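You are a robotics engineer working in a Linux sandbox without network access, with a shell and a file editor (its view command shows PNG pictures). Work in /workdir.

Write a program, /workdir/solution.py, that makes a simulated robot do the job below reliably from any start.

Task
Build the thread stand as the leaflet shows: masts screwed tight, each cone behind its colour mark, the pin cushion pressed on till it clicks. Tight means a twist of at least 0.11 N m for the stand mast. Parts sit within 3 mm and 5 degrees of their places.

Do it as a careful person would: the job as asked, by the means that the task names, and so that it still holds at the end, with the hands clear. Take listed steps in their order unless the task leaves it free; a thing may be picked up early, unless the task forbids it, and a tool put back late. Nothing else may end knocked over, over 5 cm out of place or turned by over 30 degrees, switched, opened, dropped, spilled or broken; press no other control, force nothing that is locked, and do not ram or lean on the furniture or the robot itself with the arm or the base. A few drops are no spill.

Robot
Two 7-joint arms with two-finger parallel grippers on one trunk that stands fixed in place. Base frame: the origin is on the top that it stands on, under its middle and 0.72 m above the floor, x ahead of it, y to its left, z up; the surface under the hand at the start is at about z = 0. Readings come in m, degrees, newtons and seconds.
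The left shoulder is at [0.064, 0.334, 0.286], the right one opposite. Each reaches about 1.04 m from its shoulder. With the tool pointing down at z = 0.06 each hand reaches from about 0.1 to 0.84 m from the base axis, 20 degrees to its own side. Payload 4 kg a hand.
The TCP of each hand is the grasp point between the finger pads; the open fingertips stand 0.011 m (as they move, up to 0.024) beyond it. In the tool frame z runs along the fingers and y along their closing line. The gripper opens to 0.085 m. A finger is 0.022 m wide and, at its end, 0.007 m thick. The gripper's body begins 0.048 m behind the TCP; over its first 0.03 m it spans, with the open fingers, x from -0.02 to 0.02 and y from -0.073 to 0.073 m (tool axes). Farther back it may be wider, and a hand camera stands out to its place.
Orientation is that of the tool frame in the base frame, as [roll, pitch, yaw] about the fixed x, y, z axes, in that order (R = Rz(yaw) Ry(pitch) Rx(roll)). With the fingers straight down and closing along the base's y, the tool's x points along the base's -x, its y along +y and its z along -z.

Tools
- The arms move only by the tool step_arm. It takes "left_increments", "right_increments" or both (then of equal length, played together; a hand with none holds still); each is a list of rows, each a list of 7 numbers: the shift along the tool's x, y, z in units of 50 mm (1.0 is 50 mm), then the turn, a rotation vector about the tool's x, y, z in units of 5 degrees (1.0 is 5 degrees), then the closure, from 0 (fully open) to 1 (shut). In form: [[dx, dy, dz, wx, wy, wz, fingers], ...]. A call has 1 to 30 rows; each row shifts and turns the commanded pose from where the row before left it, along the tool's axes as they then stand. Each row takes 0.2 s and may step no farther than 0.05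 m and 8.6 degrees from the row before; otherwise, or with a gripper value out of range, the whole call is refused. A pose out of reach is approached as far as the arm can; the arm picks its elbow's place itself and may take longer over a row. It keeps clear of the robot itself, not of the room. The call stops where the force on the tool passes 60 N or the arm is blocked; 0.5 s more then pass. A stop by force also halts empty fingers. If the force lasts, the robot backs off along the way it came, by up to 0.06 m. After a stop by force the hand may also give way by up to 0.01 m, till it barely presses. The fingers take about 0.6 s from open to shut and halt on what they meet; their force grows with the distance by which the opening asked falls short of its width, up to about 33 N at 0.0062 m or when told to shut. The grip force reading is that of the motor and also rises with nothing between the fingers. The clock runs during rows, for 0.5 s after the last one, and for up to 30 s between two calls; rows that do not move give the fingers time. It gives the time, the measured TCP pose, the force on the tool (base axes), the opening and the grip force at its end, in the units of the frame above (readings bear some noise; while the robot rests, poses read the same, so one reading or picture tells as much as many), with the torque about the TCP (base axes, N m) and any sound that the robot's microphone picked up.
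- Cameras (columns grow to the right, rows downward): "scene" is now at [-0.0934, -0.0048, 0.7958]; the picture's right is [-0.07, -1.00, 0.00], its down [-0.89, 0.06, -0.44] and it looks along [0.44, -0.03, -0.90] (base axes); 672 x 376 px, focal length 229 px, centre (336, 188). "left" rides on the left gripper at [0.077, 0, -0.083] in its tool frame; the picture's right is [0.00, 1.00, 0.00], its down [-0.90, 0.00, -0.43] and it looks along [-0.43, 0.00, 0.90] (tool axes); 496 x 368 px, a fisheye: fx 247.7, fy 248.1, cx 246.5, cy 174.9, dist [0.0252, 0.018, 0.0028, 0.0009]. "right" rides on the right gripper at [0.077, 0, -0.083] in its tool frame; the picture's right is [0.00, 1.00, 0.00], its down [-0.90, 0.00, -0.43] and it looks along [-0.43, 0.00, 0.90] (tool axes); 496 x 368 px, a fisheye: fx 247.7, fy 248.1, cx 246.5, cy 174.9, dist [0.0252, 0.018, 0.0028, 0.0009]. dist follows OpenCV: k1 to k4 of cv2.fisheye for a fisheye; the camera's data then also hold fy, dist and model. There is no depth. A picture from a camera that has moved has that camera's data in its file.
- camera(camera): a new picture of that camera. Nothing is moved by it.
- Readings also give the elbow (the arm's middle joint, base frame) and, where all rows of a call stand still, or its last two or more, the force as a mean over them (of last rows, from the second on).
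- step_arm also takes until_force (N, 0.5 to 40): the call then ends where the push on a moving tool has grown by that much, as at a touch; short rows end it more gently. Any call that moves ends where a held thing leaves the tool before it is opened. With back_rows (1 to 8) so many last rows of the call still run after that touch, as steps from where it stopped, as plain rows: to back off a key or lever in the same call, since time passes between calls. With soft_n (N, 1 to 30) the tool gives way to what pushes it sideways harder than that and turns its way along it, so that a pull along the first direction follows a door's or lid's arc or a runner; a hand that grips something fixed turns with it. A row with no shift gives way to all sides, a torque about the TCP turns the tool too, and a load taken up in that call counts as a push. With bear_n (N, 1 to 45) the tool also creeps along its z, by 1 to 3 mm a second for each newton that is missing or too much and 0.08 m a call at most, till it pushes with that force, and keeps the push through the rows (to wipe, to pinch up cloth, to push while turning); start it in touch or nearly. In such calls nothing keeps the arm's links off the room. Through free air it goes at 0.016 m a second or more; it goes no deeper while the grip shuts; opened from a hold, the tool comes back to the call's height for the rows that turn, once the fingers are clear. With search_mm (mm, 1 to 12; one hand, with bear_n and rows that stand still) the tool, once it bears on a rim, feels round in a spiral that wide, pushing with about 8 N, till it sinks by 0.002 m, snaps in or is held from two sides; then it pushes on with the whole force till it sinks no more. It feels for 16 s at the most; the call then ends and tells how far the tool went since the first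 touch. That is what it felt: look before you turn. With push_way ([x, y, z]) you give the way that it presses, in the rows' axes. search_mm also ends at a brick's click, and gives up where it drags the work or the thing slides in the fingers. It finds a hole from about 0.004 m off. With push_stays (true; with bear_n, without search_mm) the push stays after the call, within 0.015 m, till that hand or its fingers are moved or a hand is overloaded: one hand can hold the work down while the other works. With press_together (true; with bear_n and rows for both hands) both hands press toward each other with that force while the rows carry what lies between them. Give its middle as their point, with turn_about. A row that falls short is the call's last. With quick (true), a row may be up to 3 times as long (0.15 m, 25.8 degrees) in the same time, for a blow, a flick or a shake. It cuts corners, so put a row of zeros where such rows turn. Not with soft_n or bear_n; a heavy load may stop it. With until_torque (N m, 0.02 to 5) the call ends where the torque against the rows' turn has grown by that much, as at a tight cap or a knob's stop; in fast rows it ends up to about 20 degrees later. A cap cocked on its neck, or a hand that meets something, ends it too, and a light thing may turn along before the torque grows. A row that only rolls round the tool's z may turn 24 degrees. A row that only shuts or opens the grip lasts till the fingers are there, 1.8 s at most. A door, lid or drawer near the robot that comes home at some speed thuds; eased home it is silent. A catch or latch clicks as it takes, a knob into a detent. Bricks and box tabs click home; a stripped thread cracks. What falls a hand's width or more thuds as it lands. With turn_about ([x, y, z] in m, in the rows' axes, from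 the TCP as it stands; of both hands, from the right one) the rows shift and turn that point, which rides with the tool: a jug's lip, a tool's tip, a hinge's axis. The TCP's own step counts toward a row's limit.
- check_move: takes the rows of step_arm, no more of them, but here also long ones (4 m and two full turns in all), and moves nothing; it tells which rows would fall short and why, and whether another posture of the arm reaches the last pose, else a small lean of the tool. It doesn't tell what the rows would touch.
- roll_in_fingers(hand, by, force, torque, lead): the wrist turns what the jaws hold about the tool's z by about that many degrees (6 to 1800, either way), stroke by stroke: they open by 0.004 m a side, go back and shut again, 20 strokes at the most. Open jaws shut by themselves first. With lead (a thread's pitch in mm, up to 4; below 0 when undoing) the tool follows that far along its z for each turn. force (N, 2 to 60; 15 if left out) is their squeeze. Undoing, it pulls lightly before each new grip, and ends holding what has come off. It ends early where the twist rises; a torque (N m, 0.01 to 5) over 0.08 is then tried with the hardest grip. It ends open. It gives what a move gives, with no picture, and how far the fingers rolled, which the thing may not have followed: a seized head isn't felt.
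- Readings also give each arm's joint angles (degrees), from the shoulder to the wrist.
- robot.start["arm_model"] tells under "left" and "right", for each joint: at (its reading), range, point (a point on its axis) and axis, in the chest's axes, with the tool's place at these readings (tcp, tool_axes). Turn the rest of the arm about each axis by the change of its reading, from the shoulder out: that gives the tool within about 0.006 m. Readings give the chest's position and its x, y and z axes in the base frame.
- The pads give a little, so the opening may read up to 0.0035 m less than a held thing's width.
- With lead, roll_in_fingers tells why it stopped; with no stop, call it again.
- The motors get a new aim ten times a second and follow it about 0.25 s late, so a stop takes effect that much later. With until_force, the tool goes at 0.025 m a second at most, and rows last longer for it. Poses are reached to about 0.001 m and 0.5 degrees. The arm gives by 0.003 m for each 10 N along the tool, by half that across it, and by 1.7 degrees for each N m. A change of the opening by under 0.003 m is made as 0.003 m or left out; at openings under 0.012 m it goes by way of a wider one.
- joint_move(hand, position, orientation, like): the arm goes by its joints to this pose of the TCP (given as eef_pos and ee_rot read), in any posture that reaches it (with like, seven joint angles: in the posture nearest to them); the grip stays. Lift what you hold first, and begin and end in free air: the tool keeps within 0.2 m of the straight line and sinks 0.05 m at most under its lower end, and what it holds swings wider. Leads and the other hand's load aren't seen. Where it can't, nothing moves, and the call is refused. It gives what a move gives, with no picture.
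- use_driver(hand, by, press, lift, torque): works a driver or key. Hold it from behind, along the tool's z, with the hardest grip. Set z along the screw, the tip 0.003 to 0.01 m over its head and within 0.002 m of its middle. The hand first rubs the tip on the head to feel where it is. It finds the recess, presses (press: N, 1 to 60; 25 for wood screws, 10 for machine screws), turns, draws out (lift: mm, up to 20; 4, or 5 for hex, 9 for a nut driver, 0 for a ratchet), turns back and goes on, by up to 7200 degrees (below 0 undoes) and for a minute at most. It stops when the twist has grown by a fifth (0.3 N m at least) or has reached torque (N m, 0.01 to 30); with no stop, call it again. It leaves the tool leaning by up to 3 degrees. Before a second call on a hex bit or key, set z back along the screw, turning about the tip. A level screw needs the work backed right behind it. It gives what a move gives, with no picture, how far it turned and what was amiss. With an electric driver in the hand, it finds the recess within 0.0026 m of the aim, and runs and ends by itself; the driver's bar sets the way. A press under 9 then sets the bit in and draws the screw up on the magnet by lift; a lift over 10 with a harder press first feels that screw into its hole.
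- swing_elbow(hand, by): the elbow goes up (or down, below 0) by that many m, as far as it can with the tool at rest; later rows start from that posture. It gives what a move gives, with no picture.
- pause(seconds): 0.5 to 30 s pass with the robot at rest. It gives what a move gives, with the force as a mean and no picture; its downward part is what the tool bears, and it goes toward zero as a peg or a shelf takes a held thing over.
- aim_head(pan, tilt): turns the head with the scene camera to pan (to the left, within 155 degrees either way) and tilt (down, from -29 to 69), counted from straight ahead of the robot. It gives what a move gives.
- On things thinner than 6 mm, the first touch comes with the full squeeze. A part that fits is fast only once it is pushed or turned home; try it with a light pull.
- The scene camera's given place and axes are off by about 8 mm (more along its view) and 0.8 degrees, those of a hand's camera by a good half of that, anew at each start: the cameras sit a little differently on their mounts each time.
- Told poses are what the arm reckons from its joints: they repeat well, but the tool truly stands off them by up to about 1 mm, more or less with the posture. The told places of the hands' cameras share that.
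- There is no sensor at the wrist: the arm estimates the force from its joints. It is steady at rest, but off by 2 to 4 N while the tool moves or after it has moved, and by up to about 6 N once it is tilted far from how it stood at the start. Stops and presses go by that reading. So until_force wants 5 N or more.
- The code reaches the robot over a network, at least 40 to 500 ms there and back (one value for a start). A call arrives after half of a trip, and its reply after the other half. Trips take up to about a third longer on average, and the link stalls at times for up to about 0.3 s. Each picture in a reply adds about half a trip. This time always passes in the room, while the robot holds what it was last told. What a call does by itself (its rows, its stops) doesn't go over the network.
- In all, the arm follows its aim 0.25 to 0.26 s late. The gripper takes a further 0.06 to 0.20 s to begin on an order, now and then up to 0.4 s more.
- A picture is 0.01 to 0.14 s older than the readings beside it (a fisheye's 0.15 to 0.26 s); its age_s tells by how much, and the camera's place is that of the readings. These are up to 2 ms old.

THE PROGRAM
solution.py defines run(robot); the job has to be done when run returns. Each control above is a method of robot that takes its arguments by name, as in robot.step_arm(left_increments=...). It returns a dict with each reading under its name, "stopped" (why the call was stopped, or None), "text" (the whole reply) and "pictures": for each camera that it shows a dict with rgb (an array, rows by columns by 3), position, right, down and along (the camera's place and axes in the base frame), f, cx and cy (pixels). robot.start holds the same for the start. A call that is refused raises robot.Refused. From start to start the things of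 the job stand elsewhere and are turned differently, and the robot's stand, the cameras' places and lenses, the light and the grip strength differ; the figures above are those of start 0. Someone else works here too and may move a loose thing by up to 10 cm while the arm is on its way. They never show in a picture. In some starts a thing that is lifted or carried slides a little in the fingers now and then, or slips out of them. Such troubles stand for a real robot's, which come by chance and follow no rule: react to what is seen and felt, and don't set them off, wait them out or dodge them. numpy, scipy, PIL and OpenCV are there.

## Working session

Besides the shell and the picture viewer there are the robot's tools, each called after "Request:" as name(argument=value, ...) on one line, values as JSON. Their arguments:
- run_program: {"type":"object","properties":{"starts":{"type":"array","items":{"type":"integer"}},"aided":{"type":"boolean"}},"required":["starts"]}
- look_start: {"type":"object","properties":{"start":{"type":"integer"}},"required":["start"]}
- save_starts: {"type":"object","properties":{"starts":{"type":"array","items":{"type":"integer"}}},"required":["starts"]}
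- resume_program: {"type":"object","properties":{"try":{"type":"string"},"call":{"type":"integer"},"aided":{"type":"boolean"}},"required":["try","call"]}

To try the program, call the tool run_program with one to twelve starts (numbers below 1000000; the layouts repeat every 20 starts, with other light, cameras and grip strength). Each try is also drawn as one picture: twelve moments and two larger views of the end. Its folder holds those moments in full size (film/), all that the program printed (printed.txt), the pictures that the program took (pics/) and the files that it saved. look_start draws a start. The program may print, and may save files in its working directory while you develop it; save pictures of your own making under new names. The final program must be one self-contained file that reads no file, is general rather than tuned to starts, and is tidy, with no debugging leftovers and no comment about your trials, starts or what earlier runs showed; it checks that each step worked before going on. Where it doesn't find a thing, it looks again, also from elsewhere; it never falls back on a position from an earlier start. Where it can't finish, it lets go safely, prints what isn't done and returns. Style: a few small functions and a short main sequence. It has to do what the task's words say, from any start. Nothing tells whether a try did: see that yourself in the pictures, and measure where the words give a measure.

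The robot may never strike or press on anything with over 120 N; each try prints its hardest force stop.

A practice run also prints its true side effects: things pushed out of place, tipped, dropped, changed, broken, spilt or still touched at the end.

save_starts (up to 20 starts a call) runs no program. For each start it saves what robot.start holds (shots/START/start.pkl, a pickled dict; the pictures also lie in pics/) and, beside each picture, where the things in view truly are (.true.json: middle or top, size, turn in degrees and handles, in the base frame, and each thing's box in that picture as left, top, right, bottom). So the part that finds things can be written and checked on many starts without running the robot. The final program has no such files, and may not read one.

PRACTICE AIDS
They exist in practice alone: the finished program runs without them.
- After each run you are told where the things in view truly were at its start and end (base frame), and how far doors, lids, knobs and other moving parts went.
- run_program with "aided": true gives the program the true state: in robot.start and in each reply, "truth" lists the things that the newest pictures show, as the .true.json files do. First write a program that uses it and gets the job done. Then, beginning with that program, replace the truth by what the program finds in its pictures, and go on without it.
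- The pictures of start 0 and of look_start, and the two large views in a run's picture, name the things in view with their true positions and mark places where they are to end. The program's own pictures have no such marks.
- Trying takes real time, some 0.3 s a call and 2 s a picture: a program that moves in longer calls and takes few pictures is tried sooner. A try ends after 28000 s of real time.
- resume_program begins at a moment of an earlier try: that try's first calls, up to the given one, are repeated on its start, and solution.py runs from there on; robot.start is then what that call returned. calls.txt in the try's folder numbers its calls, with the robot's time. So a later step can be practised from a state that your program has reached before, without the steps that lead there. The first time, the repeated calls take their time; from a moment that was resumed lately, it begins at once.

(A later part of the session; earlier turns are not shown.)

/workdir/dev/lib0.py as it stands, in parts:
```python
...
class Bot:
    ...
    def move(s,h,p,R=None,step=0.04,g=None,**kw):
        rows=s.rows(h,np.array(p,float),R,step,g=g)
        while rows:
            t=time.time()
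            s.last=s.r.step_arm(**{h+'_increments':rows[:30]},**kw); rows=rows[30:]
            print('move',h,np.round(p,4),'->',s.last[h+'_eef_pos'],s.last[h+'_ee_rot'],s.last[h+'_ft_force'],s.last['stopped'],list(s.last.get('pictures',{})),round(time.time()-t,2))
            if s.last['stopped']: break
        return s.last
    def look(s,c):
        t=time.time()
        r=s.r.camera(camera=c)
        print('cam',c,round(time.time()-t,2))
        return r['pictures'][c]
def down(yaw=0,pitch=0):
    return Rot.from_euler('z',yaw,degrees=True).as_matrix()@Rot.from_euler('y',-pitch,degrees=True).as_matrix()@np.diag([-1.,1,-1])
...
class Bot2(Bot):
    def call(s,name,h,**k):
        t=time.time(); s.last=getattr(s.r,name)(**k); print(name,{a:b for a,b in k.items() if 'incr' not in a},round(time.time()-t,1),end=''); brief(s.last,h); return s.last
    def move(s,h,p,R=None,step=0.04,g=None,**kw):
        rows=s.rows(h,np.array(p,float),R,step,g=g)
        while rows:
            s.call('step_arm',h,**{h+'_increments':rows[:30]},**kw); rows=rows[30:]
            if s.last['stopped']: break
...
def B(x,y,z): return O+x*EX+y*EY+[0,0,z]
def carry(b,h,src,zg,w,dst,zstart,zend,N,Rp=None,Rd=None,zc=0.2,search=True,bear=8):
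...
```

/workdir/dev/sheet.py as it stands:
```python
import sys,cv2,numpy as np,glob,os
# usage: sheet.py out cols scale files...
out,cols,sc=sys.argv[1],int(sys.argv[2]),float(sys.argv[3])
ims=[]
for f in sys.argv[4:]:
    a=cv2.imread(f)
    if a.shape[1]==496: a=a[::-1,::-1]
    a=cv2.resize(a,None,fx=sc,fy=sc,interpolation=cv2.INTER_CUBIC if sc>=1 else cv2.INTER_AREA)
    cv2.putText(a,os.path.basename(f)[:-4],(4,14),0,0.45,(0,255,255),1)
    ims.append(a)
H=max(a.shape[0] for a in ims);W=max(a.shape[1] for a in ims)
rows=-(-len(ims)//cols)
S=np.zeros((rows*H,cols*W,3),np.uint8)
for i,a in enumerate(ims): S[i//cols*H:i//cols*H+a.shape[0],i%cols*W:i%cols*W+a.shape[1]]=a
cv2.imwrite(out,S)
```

Request:
resume_program(try="005_start11", call=30, aided=true)

```text
start 11: the program ran to its end; ended at 433 s after 125 calls; force stops 0; side effects: none; picture: runs/007_start11/film.png
truly, at the start (base frame, m): thread stand base middle [0.335, -0.017, 0.018], turned -86.0 degrees; spindle middle [0.22, 0.345, 0.038], turned 90.0 degrees; cone holder middle [0.177, 0.26, 0.024], turned -116.0 degrees; twist cone middle [0.355, -0.39, 0.041], turned 90.0 degrees; spindle middle [0.29, 0.345, 0.038], turned 90.0 degrees; cone holder middle [0.286, 0.247, 0.024], turned -86.0 degrees; twist cone middle [0.423, -0.316, 0.041], turned -61.0 degrees; spindle middle [0.36, 0.345, 0.038], turned 90.0 degrees; cone holder middle [0.377, 0.261, 0.024], turned 171.0 degrees; twist cone middle [0.435, -0.39, 0.041], turned 90.0 degrees; spindle middle [0.43, 0.345, 0.038], turned 90.0 degrees; cone holder middle [0.484, 0.376, 0.022], turned 15.0 degrees; twist cone middle [0.355, -0.315, 0.041], turned 90.0 degrees; thread guide bar middle [0.325, 0.187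, 0.019], turned 0.0 degrees; thimble middle [0.224, -0.224, 0.02], turned 107.0 degrees; stand mast middle [0.435, -0.245, 0.077], turned 90.0 degrees
truly, at the end (base frame, m): thread stand base middle [0.335, -0.017, 0.018], turned -86.0 degrees; spindle middle [0.22, 0.345, 0.038], turned 90.0 degrees; cone holder middle [0.177, 0.26, 0.024], turned -116.0 degrees; twist cone middle [0.355, -0.39, 0.041], turned 90.0 degrees; spindle middle [0.333, 0.019, 0.036], turned 109.0 degrees; cone holder middle [0.337, -0.054, 0.036], turned -75.0 degrees; twist cone middle [0.423, -0.316, 0.041], turned -61.0 degrees; spindle middle [0.337, -0.054, 0.036], turned -116.0 degrees; cone holder middle [0.343, -0.125, 0.036], turned 163.0 degrees; twist cone middle [0.435, -0.39, 0.041], turned 90.0 degrees; spindle middle [0.343, -0.125, 0.036], turned 139.0 degrees; cone holder middle [0.484, 0.376, 0.022], turned 15.0 degrees; twist cone middle [0.355, -0.315, 0.041], turned 90.0 degrees; thread guide bar middle [0.325, 0.187, 0.019], turned 0.0 degrees; thimble middle [0.224, -0.224, 0.02], turned 107.0 degrees; stand mast middle [0.387, 0.107, 0.089], turned 94.0 degrees
.1, -0.01] o 0.0504 0.0 | None | []
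cam left 0.56
step_arm {} 0.9   393.1 [0.2868, 0.2476, 0.0427] [-180.0, 0.1, -179.8] F [-1.2, 0.7, 0.8] T [0.01, -0.01, 0.07] o 0.0504 0.0 | None | []
step_arm {} 0.6   393.8 [0.2857, 0.2464, 0.0413] [-180.0, 0.0, -179.8] F [-1.8, 1.1, 0.5] T [-0.08, -0.14, 0.05] o 0.0504 0.0 | None | []
step_arm {} 1.6   395.0 [0.2857, 0.2464, 0.0413] [-180.0, 0.0, -180.0] F [-1.2, -0.6, 0.7] T [0.16, -0.1, 0.09] o 0.0207 33.0 | None | []
     T cone holder [0.286, 0.247, 0.024] -86.0 0 [0.008, 0.04]
step_arm {} 2.1   396.5 [0.2866, 0.2471, 0.0723] [-180.0, 0.0, -180.0] F [-0.1, -1.7, 0.6] T [0.41, 0.0, -0.08] o 0.0207 33.5 | None | []
step_arm {} 1.9   398.0 [0.2855, 0.2474, 0.23] [-179.9, -0.1, -180.0] F [0.5, -1.0, -0.4] T [0.11, -0.14, 0.05] o 0.0207 32.9 | None | []
     T cone holder [0.286, 0.247, 0.213] -86.0 0 [0.197, 0.23]
step_arm {} 3.1   400.6 [0.3372, -0.0536, 0.2296] [179.8, 0.2, -176.0] F [-0.8, 0.6, 1.1] T [0.0, -0.24, 0.12] o 0.0207 33.2 | None | []
step_arm {} 1.5   402.0 [0.3363, -0.0526, 0.1069] [-179.9, 0.0, -176.2] F [0.7, 0.5, -0.5] T [-0.03, -0.06, 0.09] o 0.0207 32.6 | None | []
step_arm {} 0.8   402.8 [0.338, -0.0525, 0.1053] [-179.9, -0.1, -176.0] F [-0.9, 0.6, -1.1] T [-0.1, -0.26, 0.14] o 0.0207 33.2 | None | []
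     T cone holder [0.338, -0.052, 0.088] -82.0 0 [0.072, 0.104]
step_arm {'until_force': 6} 10.0   409.2 [0.3373, -0.0531, 0.0531] [-179.9, -0.1, -176.1] F [-1.8, -0.3, 1.3] T [0.07, -0.25, 0.15] o 0.0207 33.0 | stopped in row 28 (left hand): the force on the tool changed by as much as was asked; the commanded pose now lies on the row's line, as far along as the tool got | []
     T cone holder [0.338, -0.053, 0.036] -82.0 0 [0.02, 0.052]
step_arm {'bear_n': 8, 'search_mm': 4} 36.4   426.4 [0.3366, -0.0547, 0.0522] [179.9, 0.0, -175.2] F [2.1, 3.4, 4.7] T [0.19, 0.03, -0.03] o 0.0207 32.8 | None | ['the left tool went since the first touch: [-0.0009, -0.0015, -0.0011]']
     T cone holder [0.337, -0.054, 0.036] -75.0 0 [0.02, 0.052]
step_arm {} 2.3   428.1 [0.3366, -0.0545, 0.0521] [179.9, 0.0, -175.2] F [0.9, -0.3, 0.1] T [0.08, 0.17, -0.02] o 0.0504 0.1 | None | []
step_arm {} 1.0   429.7 [0.3359, -0.0534, 0.2287] [-179.6, -0.2, -176.2] F [1.1, -0.6, 0.3] T [0.23, 0.15, -0.06] o 0.0504 0.0 | None | []
     T cone holder [0.337, -0.054, 0.036] -75.0 0 [0.02, 0.052]
step_arm {} 1.7   432.6 [0.3509, 0.35, 0.3007] [-179.8, 0.1, 179.9] F [-0.7, -0.4, 1.3] T [0.2, -0.08, 0.01] o 0.0504 0.0 | None | []
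```

```bash
cd /workdir; R=$(ls -d runs/* | tail -1); cut -c1-250 $R/printed.txt | grep -v '^cam' | grep -v "step_arm {} .*| None | \[\]"; ls $R/pics/*.png | wc -l
```

```text
step_arm {'until_force': 6} 2.9   159.1 [0.4036, -0.1331, 0.1414] [179.9, -0.2, 179.8] F [-0.5, -0.3, 1.5] T [0.12, -0.18, 0.16] o 0.0216 32.2 | stopped in row 8 (right hand): the force on the tool changed by as much as was asked; the commanded pose 
roll_in_fingers {'hand': 'right', 'by': 1800, 'force': 20, 'torque': 0.15, 'lead': 1.25} 71.5   223.1 [0.4027, -0.1331, 0.1378] [-179.9, 0.9, -130.5] F [0.3, -0.1, -0.2] T [0.07, 0.1, 0.11] o 0.0324 0.1 | None | ['fingers rolled: 1030.0', 'strokes: 6
     T spindle [0.43, 0.346, 0.038] 90.0 1 [0.008, 0.068]
     T spindle [0.43, 0.345, 0.202] 90.0 1 [0.172, 0.232]
     T spindle [0.342, -0.124, 0.055] 94.0 0 [0.025, 0.085]
step_arm {'until_force': 6} 4.0   248.3 [0.3425, -0.1248, 0.0649] [-179.9, -0.1, -175.9] F [-0.2, 0.3, 0.3] T [-0.07, 0.02, 0.05] o 0.0081 33.0 | stopped in row 12 (left hand): the force on the tool changed by as much as was asked; the commanded pose
     T spindle [0.342, -0.125, 0.036] 94.0 0 [0.006, 0.066]
step_arm {'bear_n': 8, 'search_mm': 4} 29.0   265.6 [0.345, -0.124, 0.0636] [-179.4, 0.4, -175.1] F [1.8, -4.3, 4.8] T [0.07, -0.26, -0.13] o 0.0075 32.3 | None | ['the left tool went since the first touch: [0.0027, 0.0006, -0.0015]']
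     T spindle [0.344, -0.124, 0.036] 109.0 5 [0.006, 0.066]
     T spindle [0.342, -0.125, 0.036] 109.0 0 [0.006, 0.066]
     T spindle [0.36, 0.345, 0.038] 90.0 0 [0.008, 0.068]
     T spindle [0.359, 0.344, 0.203] 90.0 0 [0.173, 0.233]
     T spindle [0.337, -0.053, 0.057] 94.0 0 [0.027, 0.087]
step_arm {'until_force': 6} 4.6   288.9 [0.3372, -0.0533, 0.0638] [-179.9, 0.0, -175.9] F [0.1, 0.8, 1.3] T [-0.09, 0.06, -0.01] o 0.0081 32.8 | stopped in row 13 (left hand): the force on the tool changed by as much as was asked; the commanded pose 
     T spindle [0.337, -0.053, 0.036] 94.0 0 [0.006, 0.066]
step_arm {'bear_n': 8, 'search_mm': 4} 27.3   306.1 [0.3381, -0.0537, 0.0626] [179.9, 1.1, -176.3] F [2.8, 3.9, 9.5] T [0.11, -0.38, 0.03] o 0.0075 33.6 | None | ['the left tool went since the first touch: [0.0009, -0.0004, -0.0013]']
     T spindle [0.338, -0.054, 0.036] 109.0 2 [0.006, 0.066]
     T spindle [0.337, -0.054, 0.036] 109.0 0 [0.006, 0.066]
     T spindle [0.29, 0.346, 0.038] 90.0 0 [0.008, 0.068]
     T spindle [0.289, 0.344, 0.203] 90.0 0 [0.173, 0.233]
     T spindle [0.333, 0.018, 0.056] 94.0 0 [0.026, 0.086]
step_arm {'until_force': 6} 3.6   328.1 [0.3322, 0.0191, 0.0648] [-179.9, 0.1, -175.8] F [-0.6, 0.8, 1.5] T [-0.07, -0.15, -0.06] o 0.0081 32.8 | stopped in row 13 (left hand): the force on the tool changed by as much as was asked; the commanded pose
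     T spindle [0.333, 0.019, 0.036] 94.0 0 [0.006, 0.066]
step_arm {'bear_n': 8, 'search_mm': 4} 26.2   345.4 [0.3345, 0.0176, 0.0634] [179.3, 0.4, -176.8] F [1.4, 5.9, 6.3] T [0.06, -0.34, -0.18] o 0.0075 32.8 | None | ['the left tool went since the first touch: [0.0022, -0.0014, -0.0013]']
     T spindle [0.334, 0.018, 0.036] 109.0 4 [0.006, 0.066]
     T spindle [0.332, 0.019, 0.036] 109.0 0 [0.006, 0.066]
     T cone holder [0.377, 0.261, 0.024] 171.0 0 [0.008, 0.04]
     T cone holder [0.376, 0.26, 0.212] 171.0 0 [0.196, 0.228]
     T cone holder [0.341, -0.125, 0.088] 175.0 0 [0.072, 0.104]
step_arm {'until_force': 6} 7.4   371.6 [0.3427, -0.1249, 0.0633] [-179.7, 0.5, -175.9] F [-1.5, -0.6, 2.2] T [0.03, -0.39, 0.19] o 0.0207 33.1 | stopped in row 25 (left hand): the force on the tool changed by as much as was asked; the commanded pose
     T cone holder [0.343, -0.125, 0.045] 175.0 1 [0.028, 0.061]
step_arm {'bear_n': 8, 'search_mm': 4} 23.0   383.9 [0.3427, -0.1229, 0.0619] [-178.1, 1.8, -175.0] F [-1.0, -1.2, 1.8] T [0.15, -0.22, 0.04] o 0.0192 32.9 | stopped in row 5 (left hand): it sank and bears again, or is held from two sides; the comman
     T cone holder [0.343, -0.123, 0.043] 163.0 3 [0.026, 0.061]
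     T cone holder [0.343, -0.125, 0.036] 163.0 0 [0.02, 0.052]
     T cone holder [0.286, 0.247, 0.024] -86.0 0 [0.008, 0.04]
     T cone holder [0.286, 0.247, 0.213] -86.0 0 [0.197, 0.23]
     T cone holder [0.338, -0.052, 0.088] -82.0 0 [0.072, 0.104]
step_arm {'until_force': 6} 10.0   409.2 [0.3373, -0.0531, 0.0531] [-179.9, -0.1, -176.1] F [-1.8, -0.3, 1.3] T [0.07, -0.25, 0.15] o 0.0207 33.0 | stopped in row 28 (left hand): the force on the tool changed by as much as was asked; the commanded po
     T cone holder [0.338, -0.053, 0.036] -82.0 0 [0.02, 0.052]
step_arm {'bear_n': 8, 'search_mm': 4} 36.4   426.4 [0.3366, -0.0547, 0.0522] [179.9, 0.0, -175.2] F [2.1, 3.4, 4.7] T [0.19, 0.03, -0.03] o 0.0207 32.8 | None | ['the left tool went since the first touch: [-0.0009, -0.0015, -0.0011]']
     T cone holder [0.337, -0.054, 0.036] -75.0 0 [0.02, 0.052]
     T cone holder [0.337, -0.054, 0.036] -75.0 0 [0.02, 0.052]
39
```

```bash
cd /workdir; R=$(ls -d runs/* | tail -1); grep -B2 -A2 roll_in $R/printed.txt | cut -c1-420;  python3 dev/sheet.py pics/a.png 4 1 $(ls $R/pics/*.png | tail -n +4 | sed -n '1,10p;25,31p;34p;36p')
```

```text
step_arm {} 1.0   156.8 [0.4024, -0.1329, 0.1545] [-179.9, 0.3, 179.9] F [-1.3, -2.6, 0.3] T [0.53, -0.15, 0.15] o 0.0216 32.5 | None | []
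step_arm {'until_force': 6} 2.9   159.1 [0.4036, -0.1331, 0.1414] [179.9, -0.2, 179.8] F [-0.5, -0.3, 1.5] T [0.12, -0.18, 0.16] o 0.0216 32.2 | stopped in row 8 (right hand): the force on the tool changed by as much as was asked; the commanded pose now lies on the row's line, as far along as the tool got | []
roll_in_fingers {'hand': 'right', 'by': 1800, 'force': 20, 'torque': 0.15, 'lead': 1.25} 71.5   223.1 [0.4027, -0.1331, 0.1378] [-179.9, 0.9, -130.5] F [0.3, -0.1, -0.2] T [0.07, 0.1, 0.11] o 0.0324 0.1 | None | ['fingers rolled: 1030.0', 'strokes: 6']
step_arm {} 0.9   224.4 [0.4027, -0.1331, 0.1378] [-179.9, 0.9, -130.5] F [0.2, 0.0, -0.2] T [0.07, 0.1, 0.13] o 0.0603 0.1 | None | []
step_arm {} 1.4   226.4 [0.4032, -0.1323, 0.2504] [-179.9, 0.0, 180.0] F [0.8, -0.8, 0.4] T [0.17, 0.06, 0.07] o 0.0603 0.0 | None | []
```

View /workdir/pics/a.png

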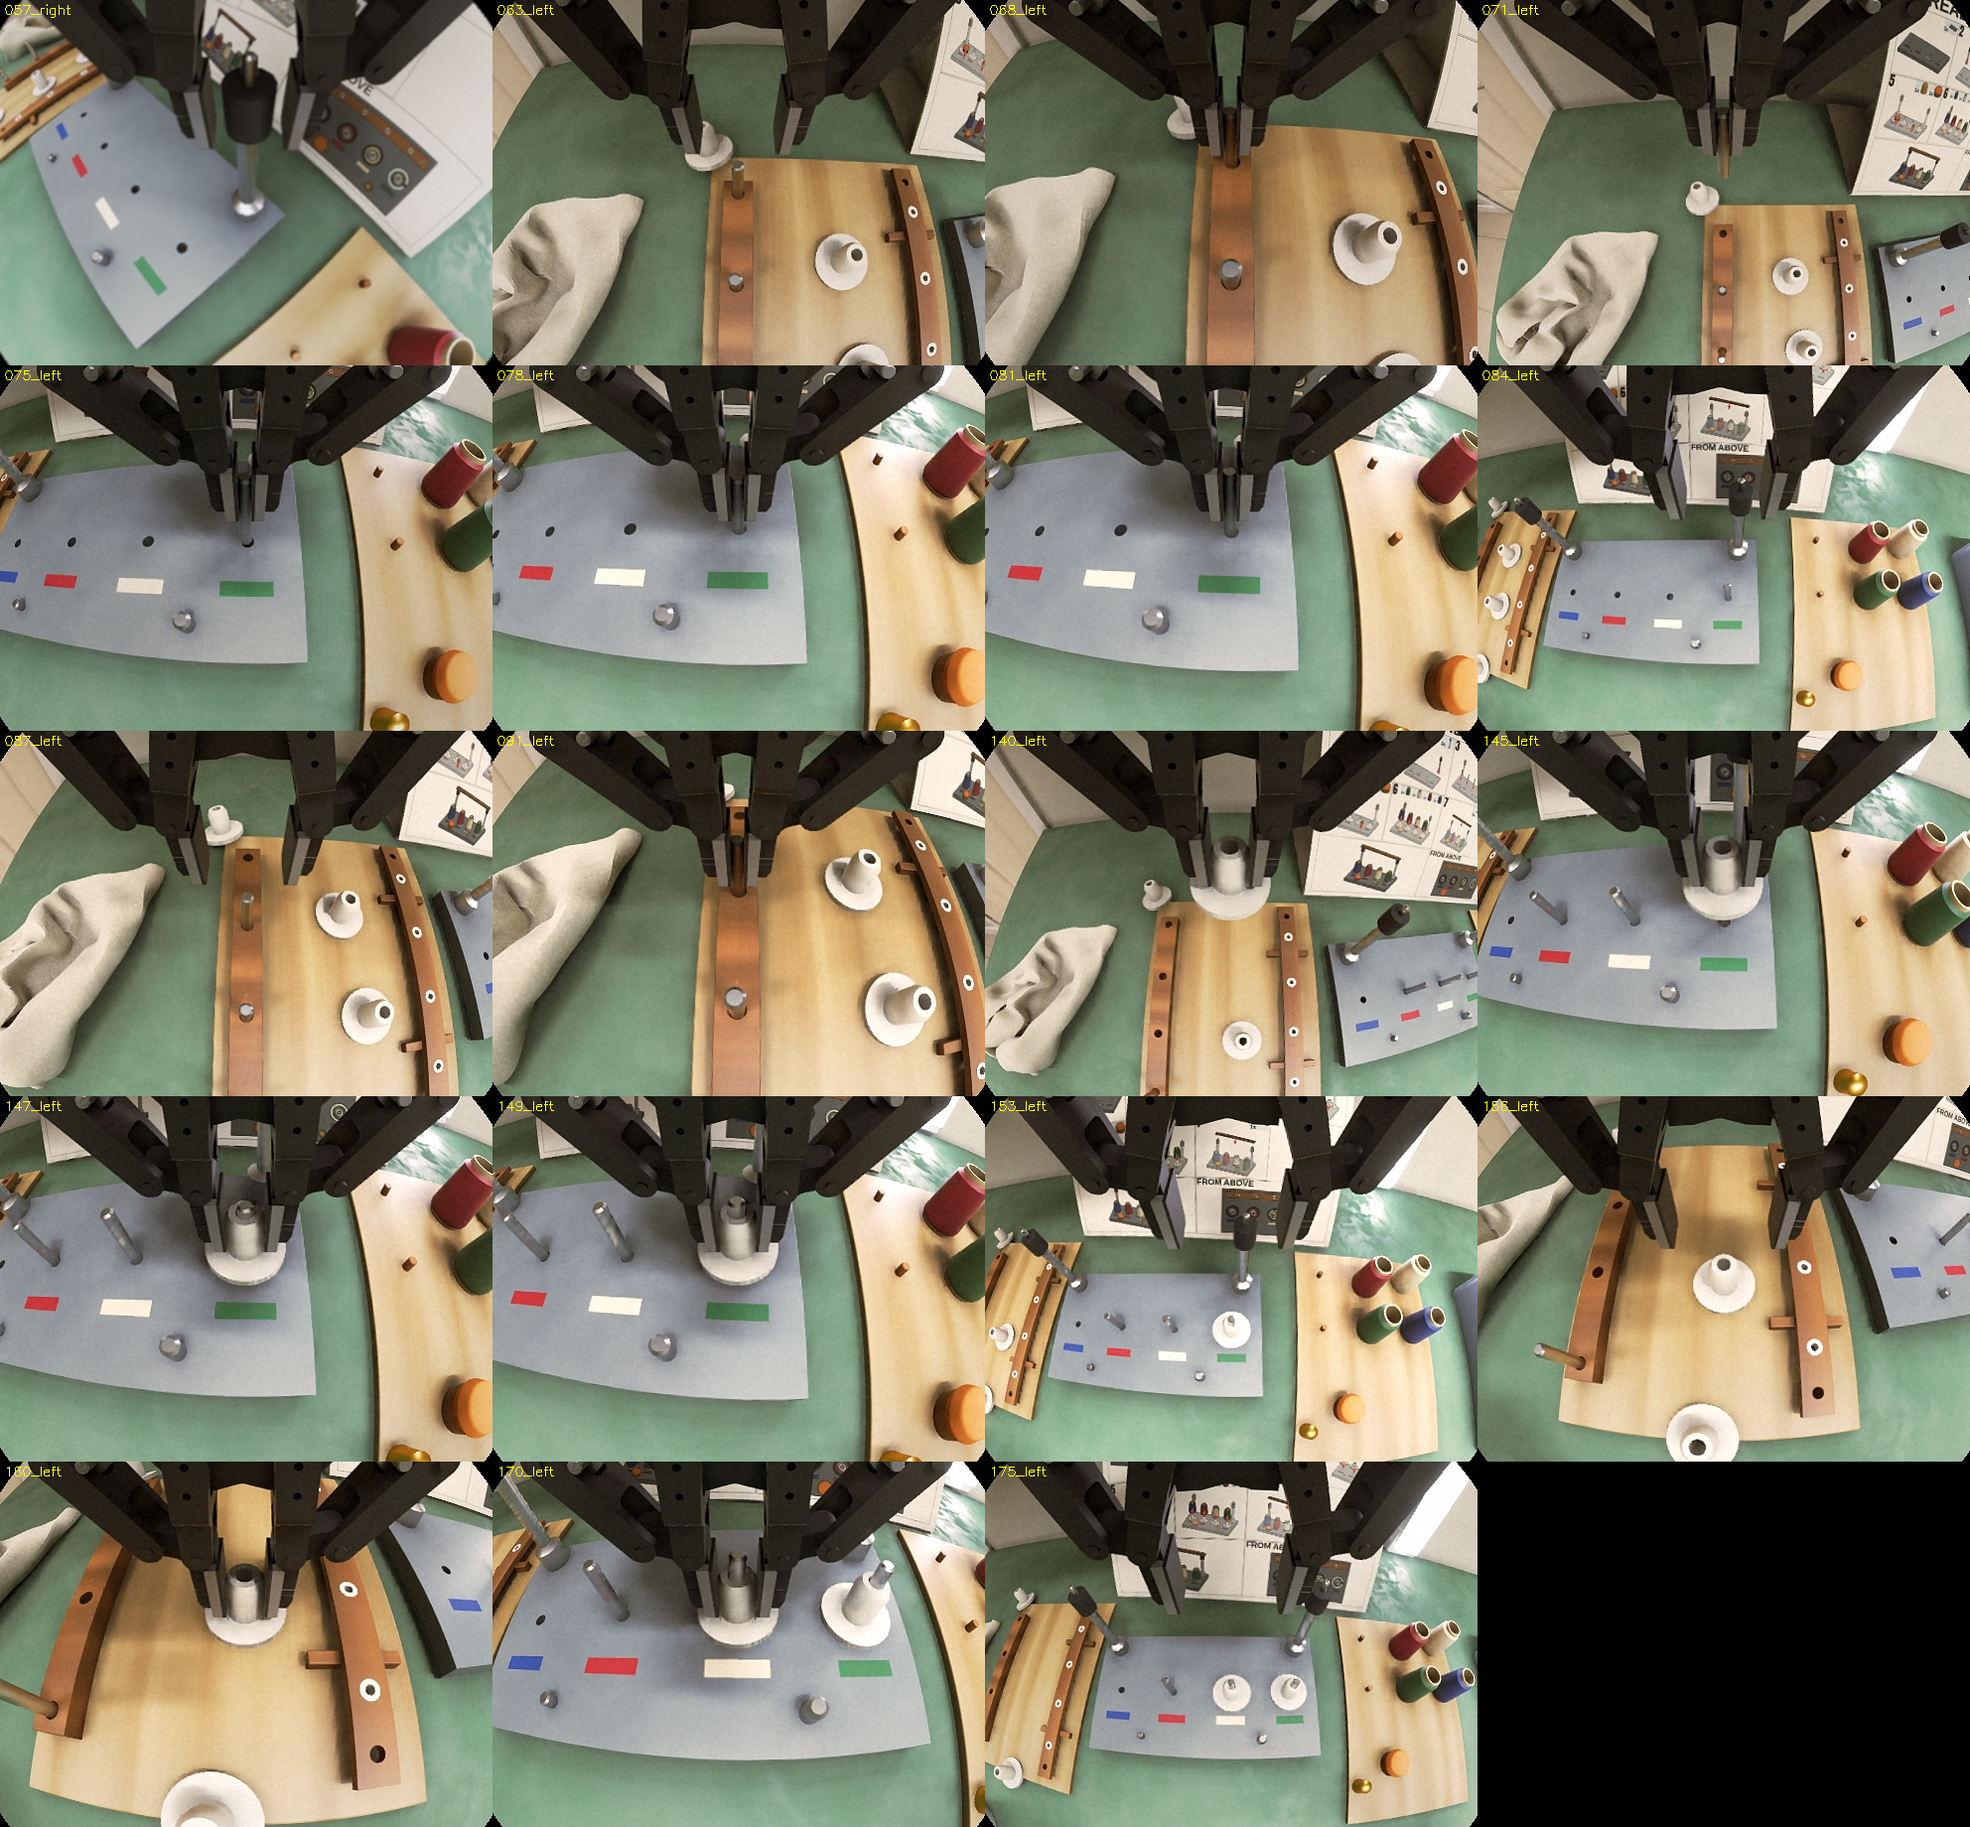

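```bash
cd /workdir; tail -2 runs/007_start11/calls.txt; cat dev/lib0.py > solution.py; cat >> solution.py <<'E'
def run(robot):
    b=Bot2(robot)
    h='left'; N=['spindle']
    def tl(p,t): return p
    carry(b,h,(0.22,0.345),0.064,0.04,(-0.108,0),0.082,0.058,N,zc=0.23,Rp=down(0,-22),Rd=down(4+180,-22) if 0 else down(4+75,-22),search=False)
    b.move('left',[0.35,0.35,0.3],down())
    b.move('left',[0.35,0.5,0.35],down())
    h='right'; N=['thimble']
    carry(b,h,(0.224,-0.224),0.037,0.045,(0.072,-0.058),0.070,0.04,N,zc=0.23,Rp=down(30,-15),Rd=down(4,-15),search=False)
    carry(b,h,(0.250,-0.265),0.042,0.06,(-0.072,-0.058),0.070,0.04,N,zc=0.23,Rp=down(20,-15),Rd=down(4,-15),search=False)
    R=down(4); b.move(h,B(-0.072,-0.058,0.085),R,g=1); b.look(h)
    b.move(h,B(-0.072,-0.058,0.05),R,step=0.002,until_force=6)
    for i in range(14):
        b.call('step_arm',h,right_increments=[[0,0,0.02,0,0,0,1]]+[[0,0,0,0,0,0,1]]*2)
    b.move(h,B(-0.072,-0.058,0.12),R); b.move(h,B(-0.072,-0.058,0.23),R,g=0); b.look(h)
    N=['twist cone']
    for s,u in [((0.355,-0.315),0.108),((0.435,-0.39),0.036)]:
        carry(b,h,s,0.064,0.062,(u,0),0.128,0.07,N,zc=0.24,search=False)
    b.move(h,[0.35,-0.45,0.35],down())
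    h='left'; N=['thread guide bar']
    b.move(h,[0.35,0.3,0.3],down())
    carry(b,h,(0.325,0.187),0.036,0.05,(0,0.06),0.184,0.16,N,zc=0.24,Rd=down(94),search=False)
E
```

```text
154 429.8 s camera
155 432.6 s step_arm
```

Request:
resume_program(try="007_start11", call=155, aided=true)

```text
start 11: the program ran to its end; ended at 596 s after 139 calls; force stops 0; side effects: none; picture: runs/008_start11/film.png
truly, at the start (base frame, m): thread stand base middle [0.335, -0.017, 0.018], turned -86.0 degrees; spindle middle [0.22, 0.345, 0.038], turned 90.0 degrees; cone holder middle [0.177, 0.26, 0.024], turned -116.0 degrees; twist cone middle [0.355, -0.39, 0.041], turned 90.0 degrees; spindle middle [0.29, 0.345, 0.038], turned 90.0 degrees; cone holder middle [0.286, 0.247, 0.024], turned -86.0 degrees; twist cone middle [0.423, -0.316, 0.041], turned -61.0 degrees; spindle middle [0.36, 0.345, 0.038], turned 90.0 degrees; cone holder middle [0.377, 0.261, 0.024], turned 171.0 degrees; twist cone middle [0.435, -0.39, 0.041], turned 90.0 degrees; spindle middle [0.43, 0.345, 0.038], turned 90.0 degrees; cone holder middle [0.484, 0.376, 0.022], turned 15.0 degrees; twist cone middle [0.355, -0.315, 0.041], turned 90.0 degrees; thread guide bar middle [0.325, 0.187, 0.019], turned 0.0 degrees; thimble middle [0.224, -0.224, 0.02], turned 107.0 degrees; stand mast middle [0.435, -0.245, 0.077], turned 90.0 degrees
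truly, at the end (base frame, m): thread stand base middle [0.341, -0.014, 0.018], turned -89.0 degrees; spindle middle [0.323, 0.095, 0.05], turned 152.0 degrees; cone holder middle [0.177, 0.26, 0.024], turned -116.0 degrees; twist cone middle [0.355, -0.39, 0.041], turned 90.0 degrees; spindle middle [0.29, 0.345, 0.038], turned 90.0 degrees; cone holder middle [0.286, 0.247, 0.024], turned -86.0 degrees; twist cone middle [0.423, -0.316, 0.041], turned -61.0 degrees; spindle middle [0.357, 0.343, 0.038], turned 106.0 degrees; cone holder middle [0.342, -0.124, 0.036], turned 171.0 degrees; twist cone middle [0.336, -0.052, 0.053], turned 94.0 degrees; spindle middle [0.343, -0.123, 0.036], turned 106.0 degrees; cone holder middle [0.484, 0.376, 0.022], turned 14.0 degrees; twist cone middle [0.342, -0.124, 0.058], turned 94.0 degrees; thread guide bar middle [0.395, -0.013, 0.155], turned 94.0 degrees; thimble middle [0.273, -0.104, 0.029], turned 149.0 degrees; stand mast middle [0.398, 0.107, 0.089], turned 92.0 degrees
T [0.06, -0.01, 0.05] o 0.0624 0.1 | None | []
step_arm {} 1.2   576.7 [0.3491, 0.2995, 0.2998] [179.5, -0.2, -179.8] F [-0.1, 0.9, 1.1] T [-0.05, -0.01, 0.03] o 0.0405 0.0 | None | []
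step_arm {} 1.0   578.1 [0.3247, 0.1861, 0.2403] [-179.7, 0.1, -179.9] F [1.1, -0.5, 1.0] T [0.06, 0.2, -0.07] o 0.0504 0.0 | None | []
step_arm {} 0.9   579.5 [0.3263, 0.1882, 0.0864] [-179.8, -0.1, 179.7] F [-2.4, -1.2, -0.5] T [0.22, -0.36, 0.11] o 0.0504 0.0 | None | []
cam left 0.56
step_arm {} 0.7   580.6 [0.3247, 0.1864, 0.036] [179.9, 0.0, -179.9] F [0.1, -0.9, 1.0] T [0.37, -0.16, 0.12] o 0.0504 0.2 | None | []
step_arm {} 0.5   581.3 [0.3258, 0.1863, 0.036] [179.9, 0.1, -179.8] F [-0.5, -0.4, 1.0] T [0.28, -0.24, 0.08] o 0.0504 0.0 | None | []
step_arm {} 1.3   582.5 [0.3252, 0.187, 0.0359] [180.0, 0.1, 179.8] F [0.6, 0.7, 0.4] T [0.08, -0.03, 0.08] o 0.0219 32.7 | None | []
     T thread guide bar [0.326, 0.187, 0.019] 0.0 0 [0.016, 0.022]
step_arm {} 2.0   584.0 [0.3254, 0.1866, 0.0662] [180.0, 0.1, -179.7] F [-0.2, 0.3, -1.3] T [0.08, -0.03, 0.04] o 0.0219 32.4 | None | []
step_arm {} 1.6   585.5 [0.3249, 0.1877, 0.2403] [179.9, 0.1, 179.7] F [-0.9, 1.3, -1.0] T [-0.17, -0.06, -0.03] o 0.0219 32.5 | None | []
     T thread guide bar [0.325, 0.187, 0.224] 0.0 0 [0.221, 0.227]
step_arm {} 2.7   588.6 [0.395, -0.0131, 0.2398] [179.7, -0.1, -85.9] F [-0.1, 1.5, 0.4] T [-0.11, 0.0, 0.05] o 0.0219 33.1 | None | []
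step_arm {} 0.9   589.6 [0.3948, -0.0121, 0.1837] [-179.9, -0.2, -86.0] F [-1.4, 1.8, 2.4] T [-0.19, -0.27, 0.11] o 0.0219 32.9 | None | []
step_arm {} 0.7   590.5 [0.3946, -0.013, 0.185] [-179.7, 0.3, -86.0] F [-1.4, -0.8, -1.5] T [0.16, -0.25, -0.04] o 0.0219 33.0 | None | []
     T thread guide bar [0.395, -0.013, 0.168] 94.0 0 [0.165, 0.172]
step_arm {'until_force': 6} 3.4   593.0 [0.395, -0.0131, 0.1721] [-179.9, 0.2, -86.0] F [-0.5, 0.4, 0.4] T [-0.23, -0.12, -0.02] o 0.0219 32.3 | stopped in row 9 (left hand): the force on the tool changed by as much as was asked; the commanded pose now lies on the row's line, as far along as the tool got | []
     T thread guide bar [0.396, -0.013, 0.156] 94.0 3 [0.146, 0.165]
step_arm {} 2.3   594.6 [0.395, -0.0131, 0.1721] [-179.9, 0.2, -86.0] F [-0.4, 0.3, -0.3] T [-0.11, -0.11, -0.02] o 0.0504 0.1 | None | []
step_arm {} 0.7   595.8 [0.3946, -0.0121, 0.2398] [179.9, -0.2, -86.0] F [0.5, -1.8, 0.3] T [0.23, -0.01, 0.02] o 0.0507 0.1 | None | []
     T thread guide bar [0.395, -0.013, 0.155] 94.0 16 [0.146, 0.165]
```

```bash
cd /workdir; R=$(ls -d runs/* | tail -1); cut -c1-190 $R/printed.txt | grep -v '^cam' | awk '/^     T/ || !/None \| \[\]/ || /o 0.0 /'; ls $R/pics/*.png | wc -l
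```

```text
     T spindle [0.22, 0.346, 0.038] 90.0 0 [0.008, 0.068]
     T spindle [0.219, 0.344, 0.205] 89.0 1 [0.175, 0.235]
     T spindle [0.325, 0.091, 0.058] 158.0 4 [0.028, 0.089]
step_arm {'until_force': 6} 2.1   449.3 [0.3201, 0.0927, 0.0808] [-179.0, -22.3, -100.9] F [-5.9, 2.1, 1.9] T [-0.15, -0.41, 0.23] o 0.0075 32.7 | stopped in row 3 (left hand): the force on 
     T spindle [0.321, 0.092, 0.058] 158.0 4 [0.028, 0.088]
     T spindle [0.322, 0.095, 0.05] 152.0 1 [0.02, 0.08]
     T thimble [0.224, -0.224, 0.02] 107.0 0 [0.008, 0.031]
     T thimble [0.223, -0.225, 0.212] 107.0 1 [0.2, 0.224]
     T thimble [0.281, -0.092, 0.053] 81.0 0 [0.041, 0.064]
step_arm {'until_force': 6} 2.2   472.2 [0.2824, -0.093, 0.065] [-179.8, -15.0, -176.1] F [0.3, -0.2, 0.9] T [0.06, -0.06, 0.22] o 0.018 32.8 | stopped in row 6 (right hand): the force on th
     T thimble [0.281, -0.093, 0.048] 81.0 0 [0.036, 0.059]
     T thimble [0.273, -0.104, 0.029] 149.0 90 [0.016, 0.042]
step_arm {'until_force': 6} 2.1   491.2 [0.2722, 0.0513, 0.0633] [180.0, -15.0, -176.0] F [-0.3, 0.0, 1.9] T [0.0, -0.27, 0.14] o 0.0372 32.9 | stopped in row 6 (right hand): the force on th
step_arm {} 1.1   495.9 [0.2724, 0.0504, 0.1244] [-179.5, -4.1, -176.1] F [-1.1, 1.0, 2.0] T [-0.07, -0.23, 0.25] o 0.0 24.2 | None | ["right hand out of reach, approached as far as the arm 
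step_arm {'until_force': 6} 4.8   502.6 [0.2715, 0.0508, 0.0644] [-180.0, -0.9, -176.1] F [-1.0, -0.6, 1.7] T [0.03, -0.17, 0.16] o 0.0 24.1 | None | []
step_arm {'until_force': 6} 2.4   504.9 [0.2711, 0.0506, 0.0528] [-179.8, 0.1, -176.1] F [-0.7, -0.2, 2.4] T [0.12, -0.21, 0.16] o 0.0 24.3 | stopped in row 8 (right hand): the force on the 
step_arm {} 2.2   506.1 [0.2711, 0.0507, 0.0528] [-179.8, 0.1, -176.1] F [-1.1, -0.7, 4.9] T [0.11, -0.16, 0.19] o 0.0 24.3 | None | []
step_arm {} 2.0   507.2 [0.2711, 0.0507, 0.0528] [-179.9, 0.1, -176.1] F [-1.6, -0.9, 7.1] T [0.08, -0.2, 0.17] o 0.0 24.0 | None | []
step_arm {} 1.8   508.4 [0.2711, 0.0507, 0.0528] [-179.9, 0.2, -176.1] F [-2.1, -1.7, 9.5] T [0.09, -0.2, 0.15] o 0.0 24.3 | None | []
step_arm {} 1.7   509.6 [0.2711, 0.0507, 0.0528] [-179.9, 0.2, -176.1] F [-2.4, -2.2, 11.7] T [0.08, -0.2, 0.16] o 0.0 24.5 | None | []
step_arm {} 1.7   510.8 [0.2711, 0.0506, 0.0528] [-179.9, 0.2, -176.1] F [-3.1, -2.5, 13.7] T [0.07, -0.24, 0.18] o 0.0 24.3 | None | []
step_arm {} 1.6   511.9 [0.2711, 0.0506, 0.0528] [180.0, 0.3, -176.1] F [-3.2, -3.2, 16.1] T [0.08, -0.19, 0.19] o 0.0 24.0 | None | []
step_arm {} 1.6   513.1 [0.2711, 0.0506, 0.0528] [180.0, 0.3, -176.1] F [-3.9, -3.9, 18.3] T [0.09, -0.27, 0.18] o 0.0 24.7 | None | []
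step_arm {} 1.8   514.3 [0.2711, 0.0506, 0.0528] [180.0, 0.3, -176.1] F [-4.1, -4.2, 20.7] T [0.07, -0.25, 0.15] o 0.0 24.5 | None | []
step_arm {} 1.7   515.5 [0.2711, 0.0506, 0.0527] [180.0, 0.3, -176.1] F [-4.7, -4.9, 22.8] T [0.08, -0.28, 0.17] o 0.0 24.9 | None | []
step_arm {} 1.8   516.7 [0.2711, 0.0506, 0.0527] [-180.0, 0.4, -176.1] F [-5.3, -5.3, 25.0] T [0.07, -0.31, 0.15] o 0.0 24.1 | None | []
step_arm {} 1.8   517.8 [0.271, 0.0506, 0.0527] [179.9, 0.4, -176.1] F [-5.4, -5.9, 27.4] T [0.07, -0.28, 0.13] o 0.0 24.6 | None | []
step_arm {} 1.7   519.0 [0.271, 0.0506, 0.0527] [179.9, 0.4, -176.2] F [-5.7, -6.3, 29.5] T [0.07, -0.27, 0.15] o 0.0 24.0 | None | []
step_arm {} 2.0   520.2 [0.271, 0.0506, 0.0527] [179.9, 0.4, -176.2] F [-6.3, -7.0, 31.6] T [0.07, -0.29, 0.14] o 0.0 24.0 | None | []
step_arm {} 2.1   521.3 [0.271, 0.0506, 0.0527] [179.9, 0.5, -176.2] F [-6.7, -7.5, 33.8] T [0.06, -0.31, 0.16] o 0.0 25.0 | None | []
step_arm {} 1.0   522.1 [0.2722, 0.0505, 0.0556] [-179.9, -0.1, -176.1] F [-0.4, -0.2, 0.6] T [0.02, -0.13, 0.04] o 0.0 24.1 | None | ["right hand out of reach, approached as far as the arm 
step_arm {} 0.8   523.4 [0.2722, 0.0506, 0.0557] [180.0, -0.1, -176.1] F [-0.3, 0.0, 0.7] T [-0.04, -0.09, 0.03] o 0.0852 0.0 | None | ["right hand out of reach, approached as far as the arm
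     T twist cone [0.355, -0.316, 0.041] 90.0 0 [0.008, 0.074]
     T twist cone [0.355, -0.315, 0.216] 90.0 0 [0.183, 0.249]
     T twist cone [0.342, -0.124, 0.105] 94.0 0 [0.072, 0.138]
step_arm {'until_force': 6} 8.0   543.7 [0.3421, -0.124, 0.0817] [179.8, -0.1, -175.9] F [-0.2, 0.7, 1.8] T [-0.09, -0.05, 0.13] o 0.0384 32.5 | stopped in row 25 (right hand): the force on 
     T twist cone [0.342, -0.124, 0.058] 94.0 0 [0.025, 0.091]
     T twist cone [0.342, -0.124, 0.058] 94.0 0 [0.025, 0.091]
     T twist cone [0.435, -0.39, 0.041] 90.0 0 [0.008, 0.074]
     T twist cone [0.434, -0.39, 0.217] 90.0 0 [0.184, 0.25]
     T twist cone [0.337, -0.052, 0.106] 94.0 0 [0.072, 0.139]
step_arm {'until_force': 6} 6.9   568.4 [0.3373, -0.0523, 0.0761] [-180.0, -0.3, -175.8] F [1.1, -0.7, 2.4] T [0.15, 0.08, 0.13] o 0.0387 32.7 | stopped in row 30 (right hand): the force on 
     T twist cone [0.337, -0.052, 0.053] 94.0 0 [0.02, 0.086]
     T twist cone [0.336, -0.052, 0.053] 94.0 0 [0.02, 0.086]
     T thread guide bar [0.326, 0.187, 0.019] 0.0 0 [0.016, 0.022]
     T thread guide bar [0.325, 0.187, 0.224] 0.0 0 [0.221, 0.227]
     T thread guide bar [0.395, -0.013, 0.168] 94.0 0 [0.165, 0.172]
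step_arm {'until_force': 6} 3.4   593.0 [0.395, -0.0131, 0.1721] [-179.9, 0.2, -86.0] F [-0.5, 0.4, 0.4] T [-0.23, -0.12, -0.02] o 0.0219 32.3 | stopped in row 9 (left hand): the force on th
     T thread guide bar [0.396, -0.013, 0.156] 94.0 3 [0.146, 0.165]
     T thread guide bar [0.395, -0.013, 0.155] 94.0 16 [0.146, 0.165]
38
```

```bash
cd /workdir; R=runs/008_start11; grep -n "out of reach" $R/printed.txt | cut -c1-600; sed -n 1,22p $R/printed.txt | grep -v ^cam | cut -c1-170;  python3 dev/sheet.py pics/a.png 4 1 $(ls $R/pics/*.png | tail -n +4 | sed -n '1p;4,6p;10,13p;16,20p;23,24p;31,35p')
```

```text
55:step_arm {} 1.1   495.9 [0.2724, 0.0504, 0.1244] [-179.5, -4.1, -176.1] F [-1.1, 1.0, 2.0] T [-0.07, -0.23, 0.25] o 0.0 24.2 | None | ["right hand out of reach, approached as far as the arm can: row 3 (row 3: the arm would meet the robot's body; short by 0.003 m and 0.0 degrees)"]
73:step_arm {} 1.0   522.1 [0.2722, 0.0505, 0.0556] [-179.9, -0.1, -176.1] F [-0.4, -0.2, 0.6] T [0.02, -0.13, 0.04] o 0.0 24.1 | None | ["right hand out of reach, approached as far as the arm can: row 1 (row 1: the arm would meet the robot's body; short by 0.017 m and 0.0 degrees)"]
74:step_arm {} 0.8   523.4 [0.2722, 0.0506, 0.0557] [180.0, -0.1, -176.1] F [-0.3, 0.0, 0.7] T [-0.04, -0.09, 0.03] o 0.0852 0.0 | None | ["right hand out of reach, approached as far as the arm can: row 1 (row 1: the arm would meet the robot's body; short by 0.035 m and 0.0 degrees)"]
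step_arm {} 1.2   435.0 [0.2192, 0.3452, 0.2293] [179.9, -22.1, 179.8] F [0.7, 1.7, -0.5] T [-0.05, 0.09, 0.21] o 0.0405 0.0 | None | []
step_arm {} 1.4   437.1 [0.2207, 0.3455, 0.1155] [-179.9, -21.9, -179.8] F [-0.4, 1.1, 0.8] T [0.01, -0.08, 0.11] o 0.0405 0.0 | None | []
step_arm {} 0.7   438.2 [0.2201, 0.3445, 0.0635] [-179.8, -22.0, 179.6] F [-0.9, 1.7, -0.7] T [-0.08, -0.01, 0.08] o 0.0405 0.1 | None | []
step_arm {} 0.5   439.0 [0.2203, 0.3457, 0.0638] [179.7, -21.8, -179.7] F [0.3, 0.2, 0.8] T [0.19, 0.01, -0.03] o 0.0405 0.1 | None | []
step_arm {} 1.5   440.1 [0.2203, 0.3457, 0.0638] [179.6, -21.8, -179.7] F [0.3, 0.2, 0.9] T [0.18, 0.0, -0.03] o 0.0081 32.8 | None | []
     T spindle [0.22, 0.346, 0.038] 90.0 0 [0.008, 0.068]
step_arm {} 2.1   441.7 [0.2196, 0.345, 0.0945] [-179.9, -22.3, -179.8] F [0.2, 2.5, 0.4] T [-0.28, -0.09, 0.1] o 0.0081 32.6 | None | []
step_arm {} 1.7   443.1 [0.2195, 0.3451, 0.2306] [-179.8, -22.1, 179.6] F [0.0, 1.2, -0.3] T [-0.07, 0.02, 0.19] o 0.0081 32.9 | None | []
     T spindle [0.219, 0.344, 0.205] 89.0 1 [0.175, 0.235]
step_arm {} 2.9   446.0 [0.3278, 0.09, 0.2287] [-179.8, -22.0, -101.0] F [1.4, 2.5, -0.9] T [-0.33, 0.24, 0.1] o 0.0081 32.8 | None | []
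step_arm {} 2.0   447.4 [0.3256, 0.0945, 0.094] [-175.5, -20.8, -101.8] F [-14.9, 7.3, 32.2] T [0.28, -2.6, 0.81] o 0.0081 32.7 | None | []
step_arm {} 1.6   448.1 [0.3238, 0.092, 0.0813] [-179.9, -22.7, -100.8] F [-16.2, 9.3, 33.1] T [-0.16, -2.3, 0.99] o 0.0075 32.4 | None | []
     T spindle [0.325, 0.091, 0.058] 158.0 4 [0.028, 0.089]
step_arm {'until_force': 6} 2.1   449.3 [0.3201, 0.0927, 0.0808] [-179.0, -22.3, -100.9] F [-5.9, 2.1, 1.9] T [-0.15, -0.41, 0.23] o 0.0075 32.7 | stopped in row 3 (left 
     T spindle [0.321, 0.092, 0.058] 158.0 4 [0.028, 0.088]
step_arm {} 2.4   451.0 [0.317, 0.093, 0.0796] [-179.0, -22.3, -100.9] F [-4.3, 3.0, -0.9] T [-0.26, -0.13, 0.04] o 0.0405 0.2 | None | []
step_arm {} 2.0   452.4 [0.3352, 0.0894, 0.2305] [179.4, -22.0, -100.9] F [0.1, -1.4, 1.2] T [0.38, 0.0, -0.03] o 0.0405 0.0 | None | []
     T spindle [0.322, 0.095, 0.05] 152.0 1 [0.02, 0.08]
step_arm {} 2.9   455.3 [0.3509, 0.3512, 0.299] [-179.6, -0.1, 179.6] F [-2.0, 0.6, 0.6] T [-0.04, -0.2, 0.01] o 0.0405 0.2 | None | []
step_arm {} 1.0   456.8 [0.3494, 0.4995, 0.3505] [180.0, -0.1, -179.8] F [-1.1, 0.5, 0.2] T [0.07, -0.2, 0.04] o 0.0405 0.1 | None | []
step_arm {} 1.3   458.9 [0.2232, -0.2244, 0.2299] [-179.7, -15.0, -150.2] F [1.6, -0.5, 1.5] T [0.15, 0.12, 0.07] o 0.0453 0.0 | None | []
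```

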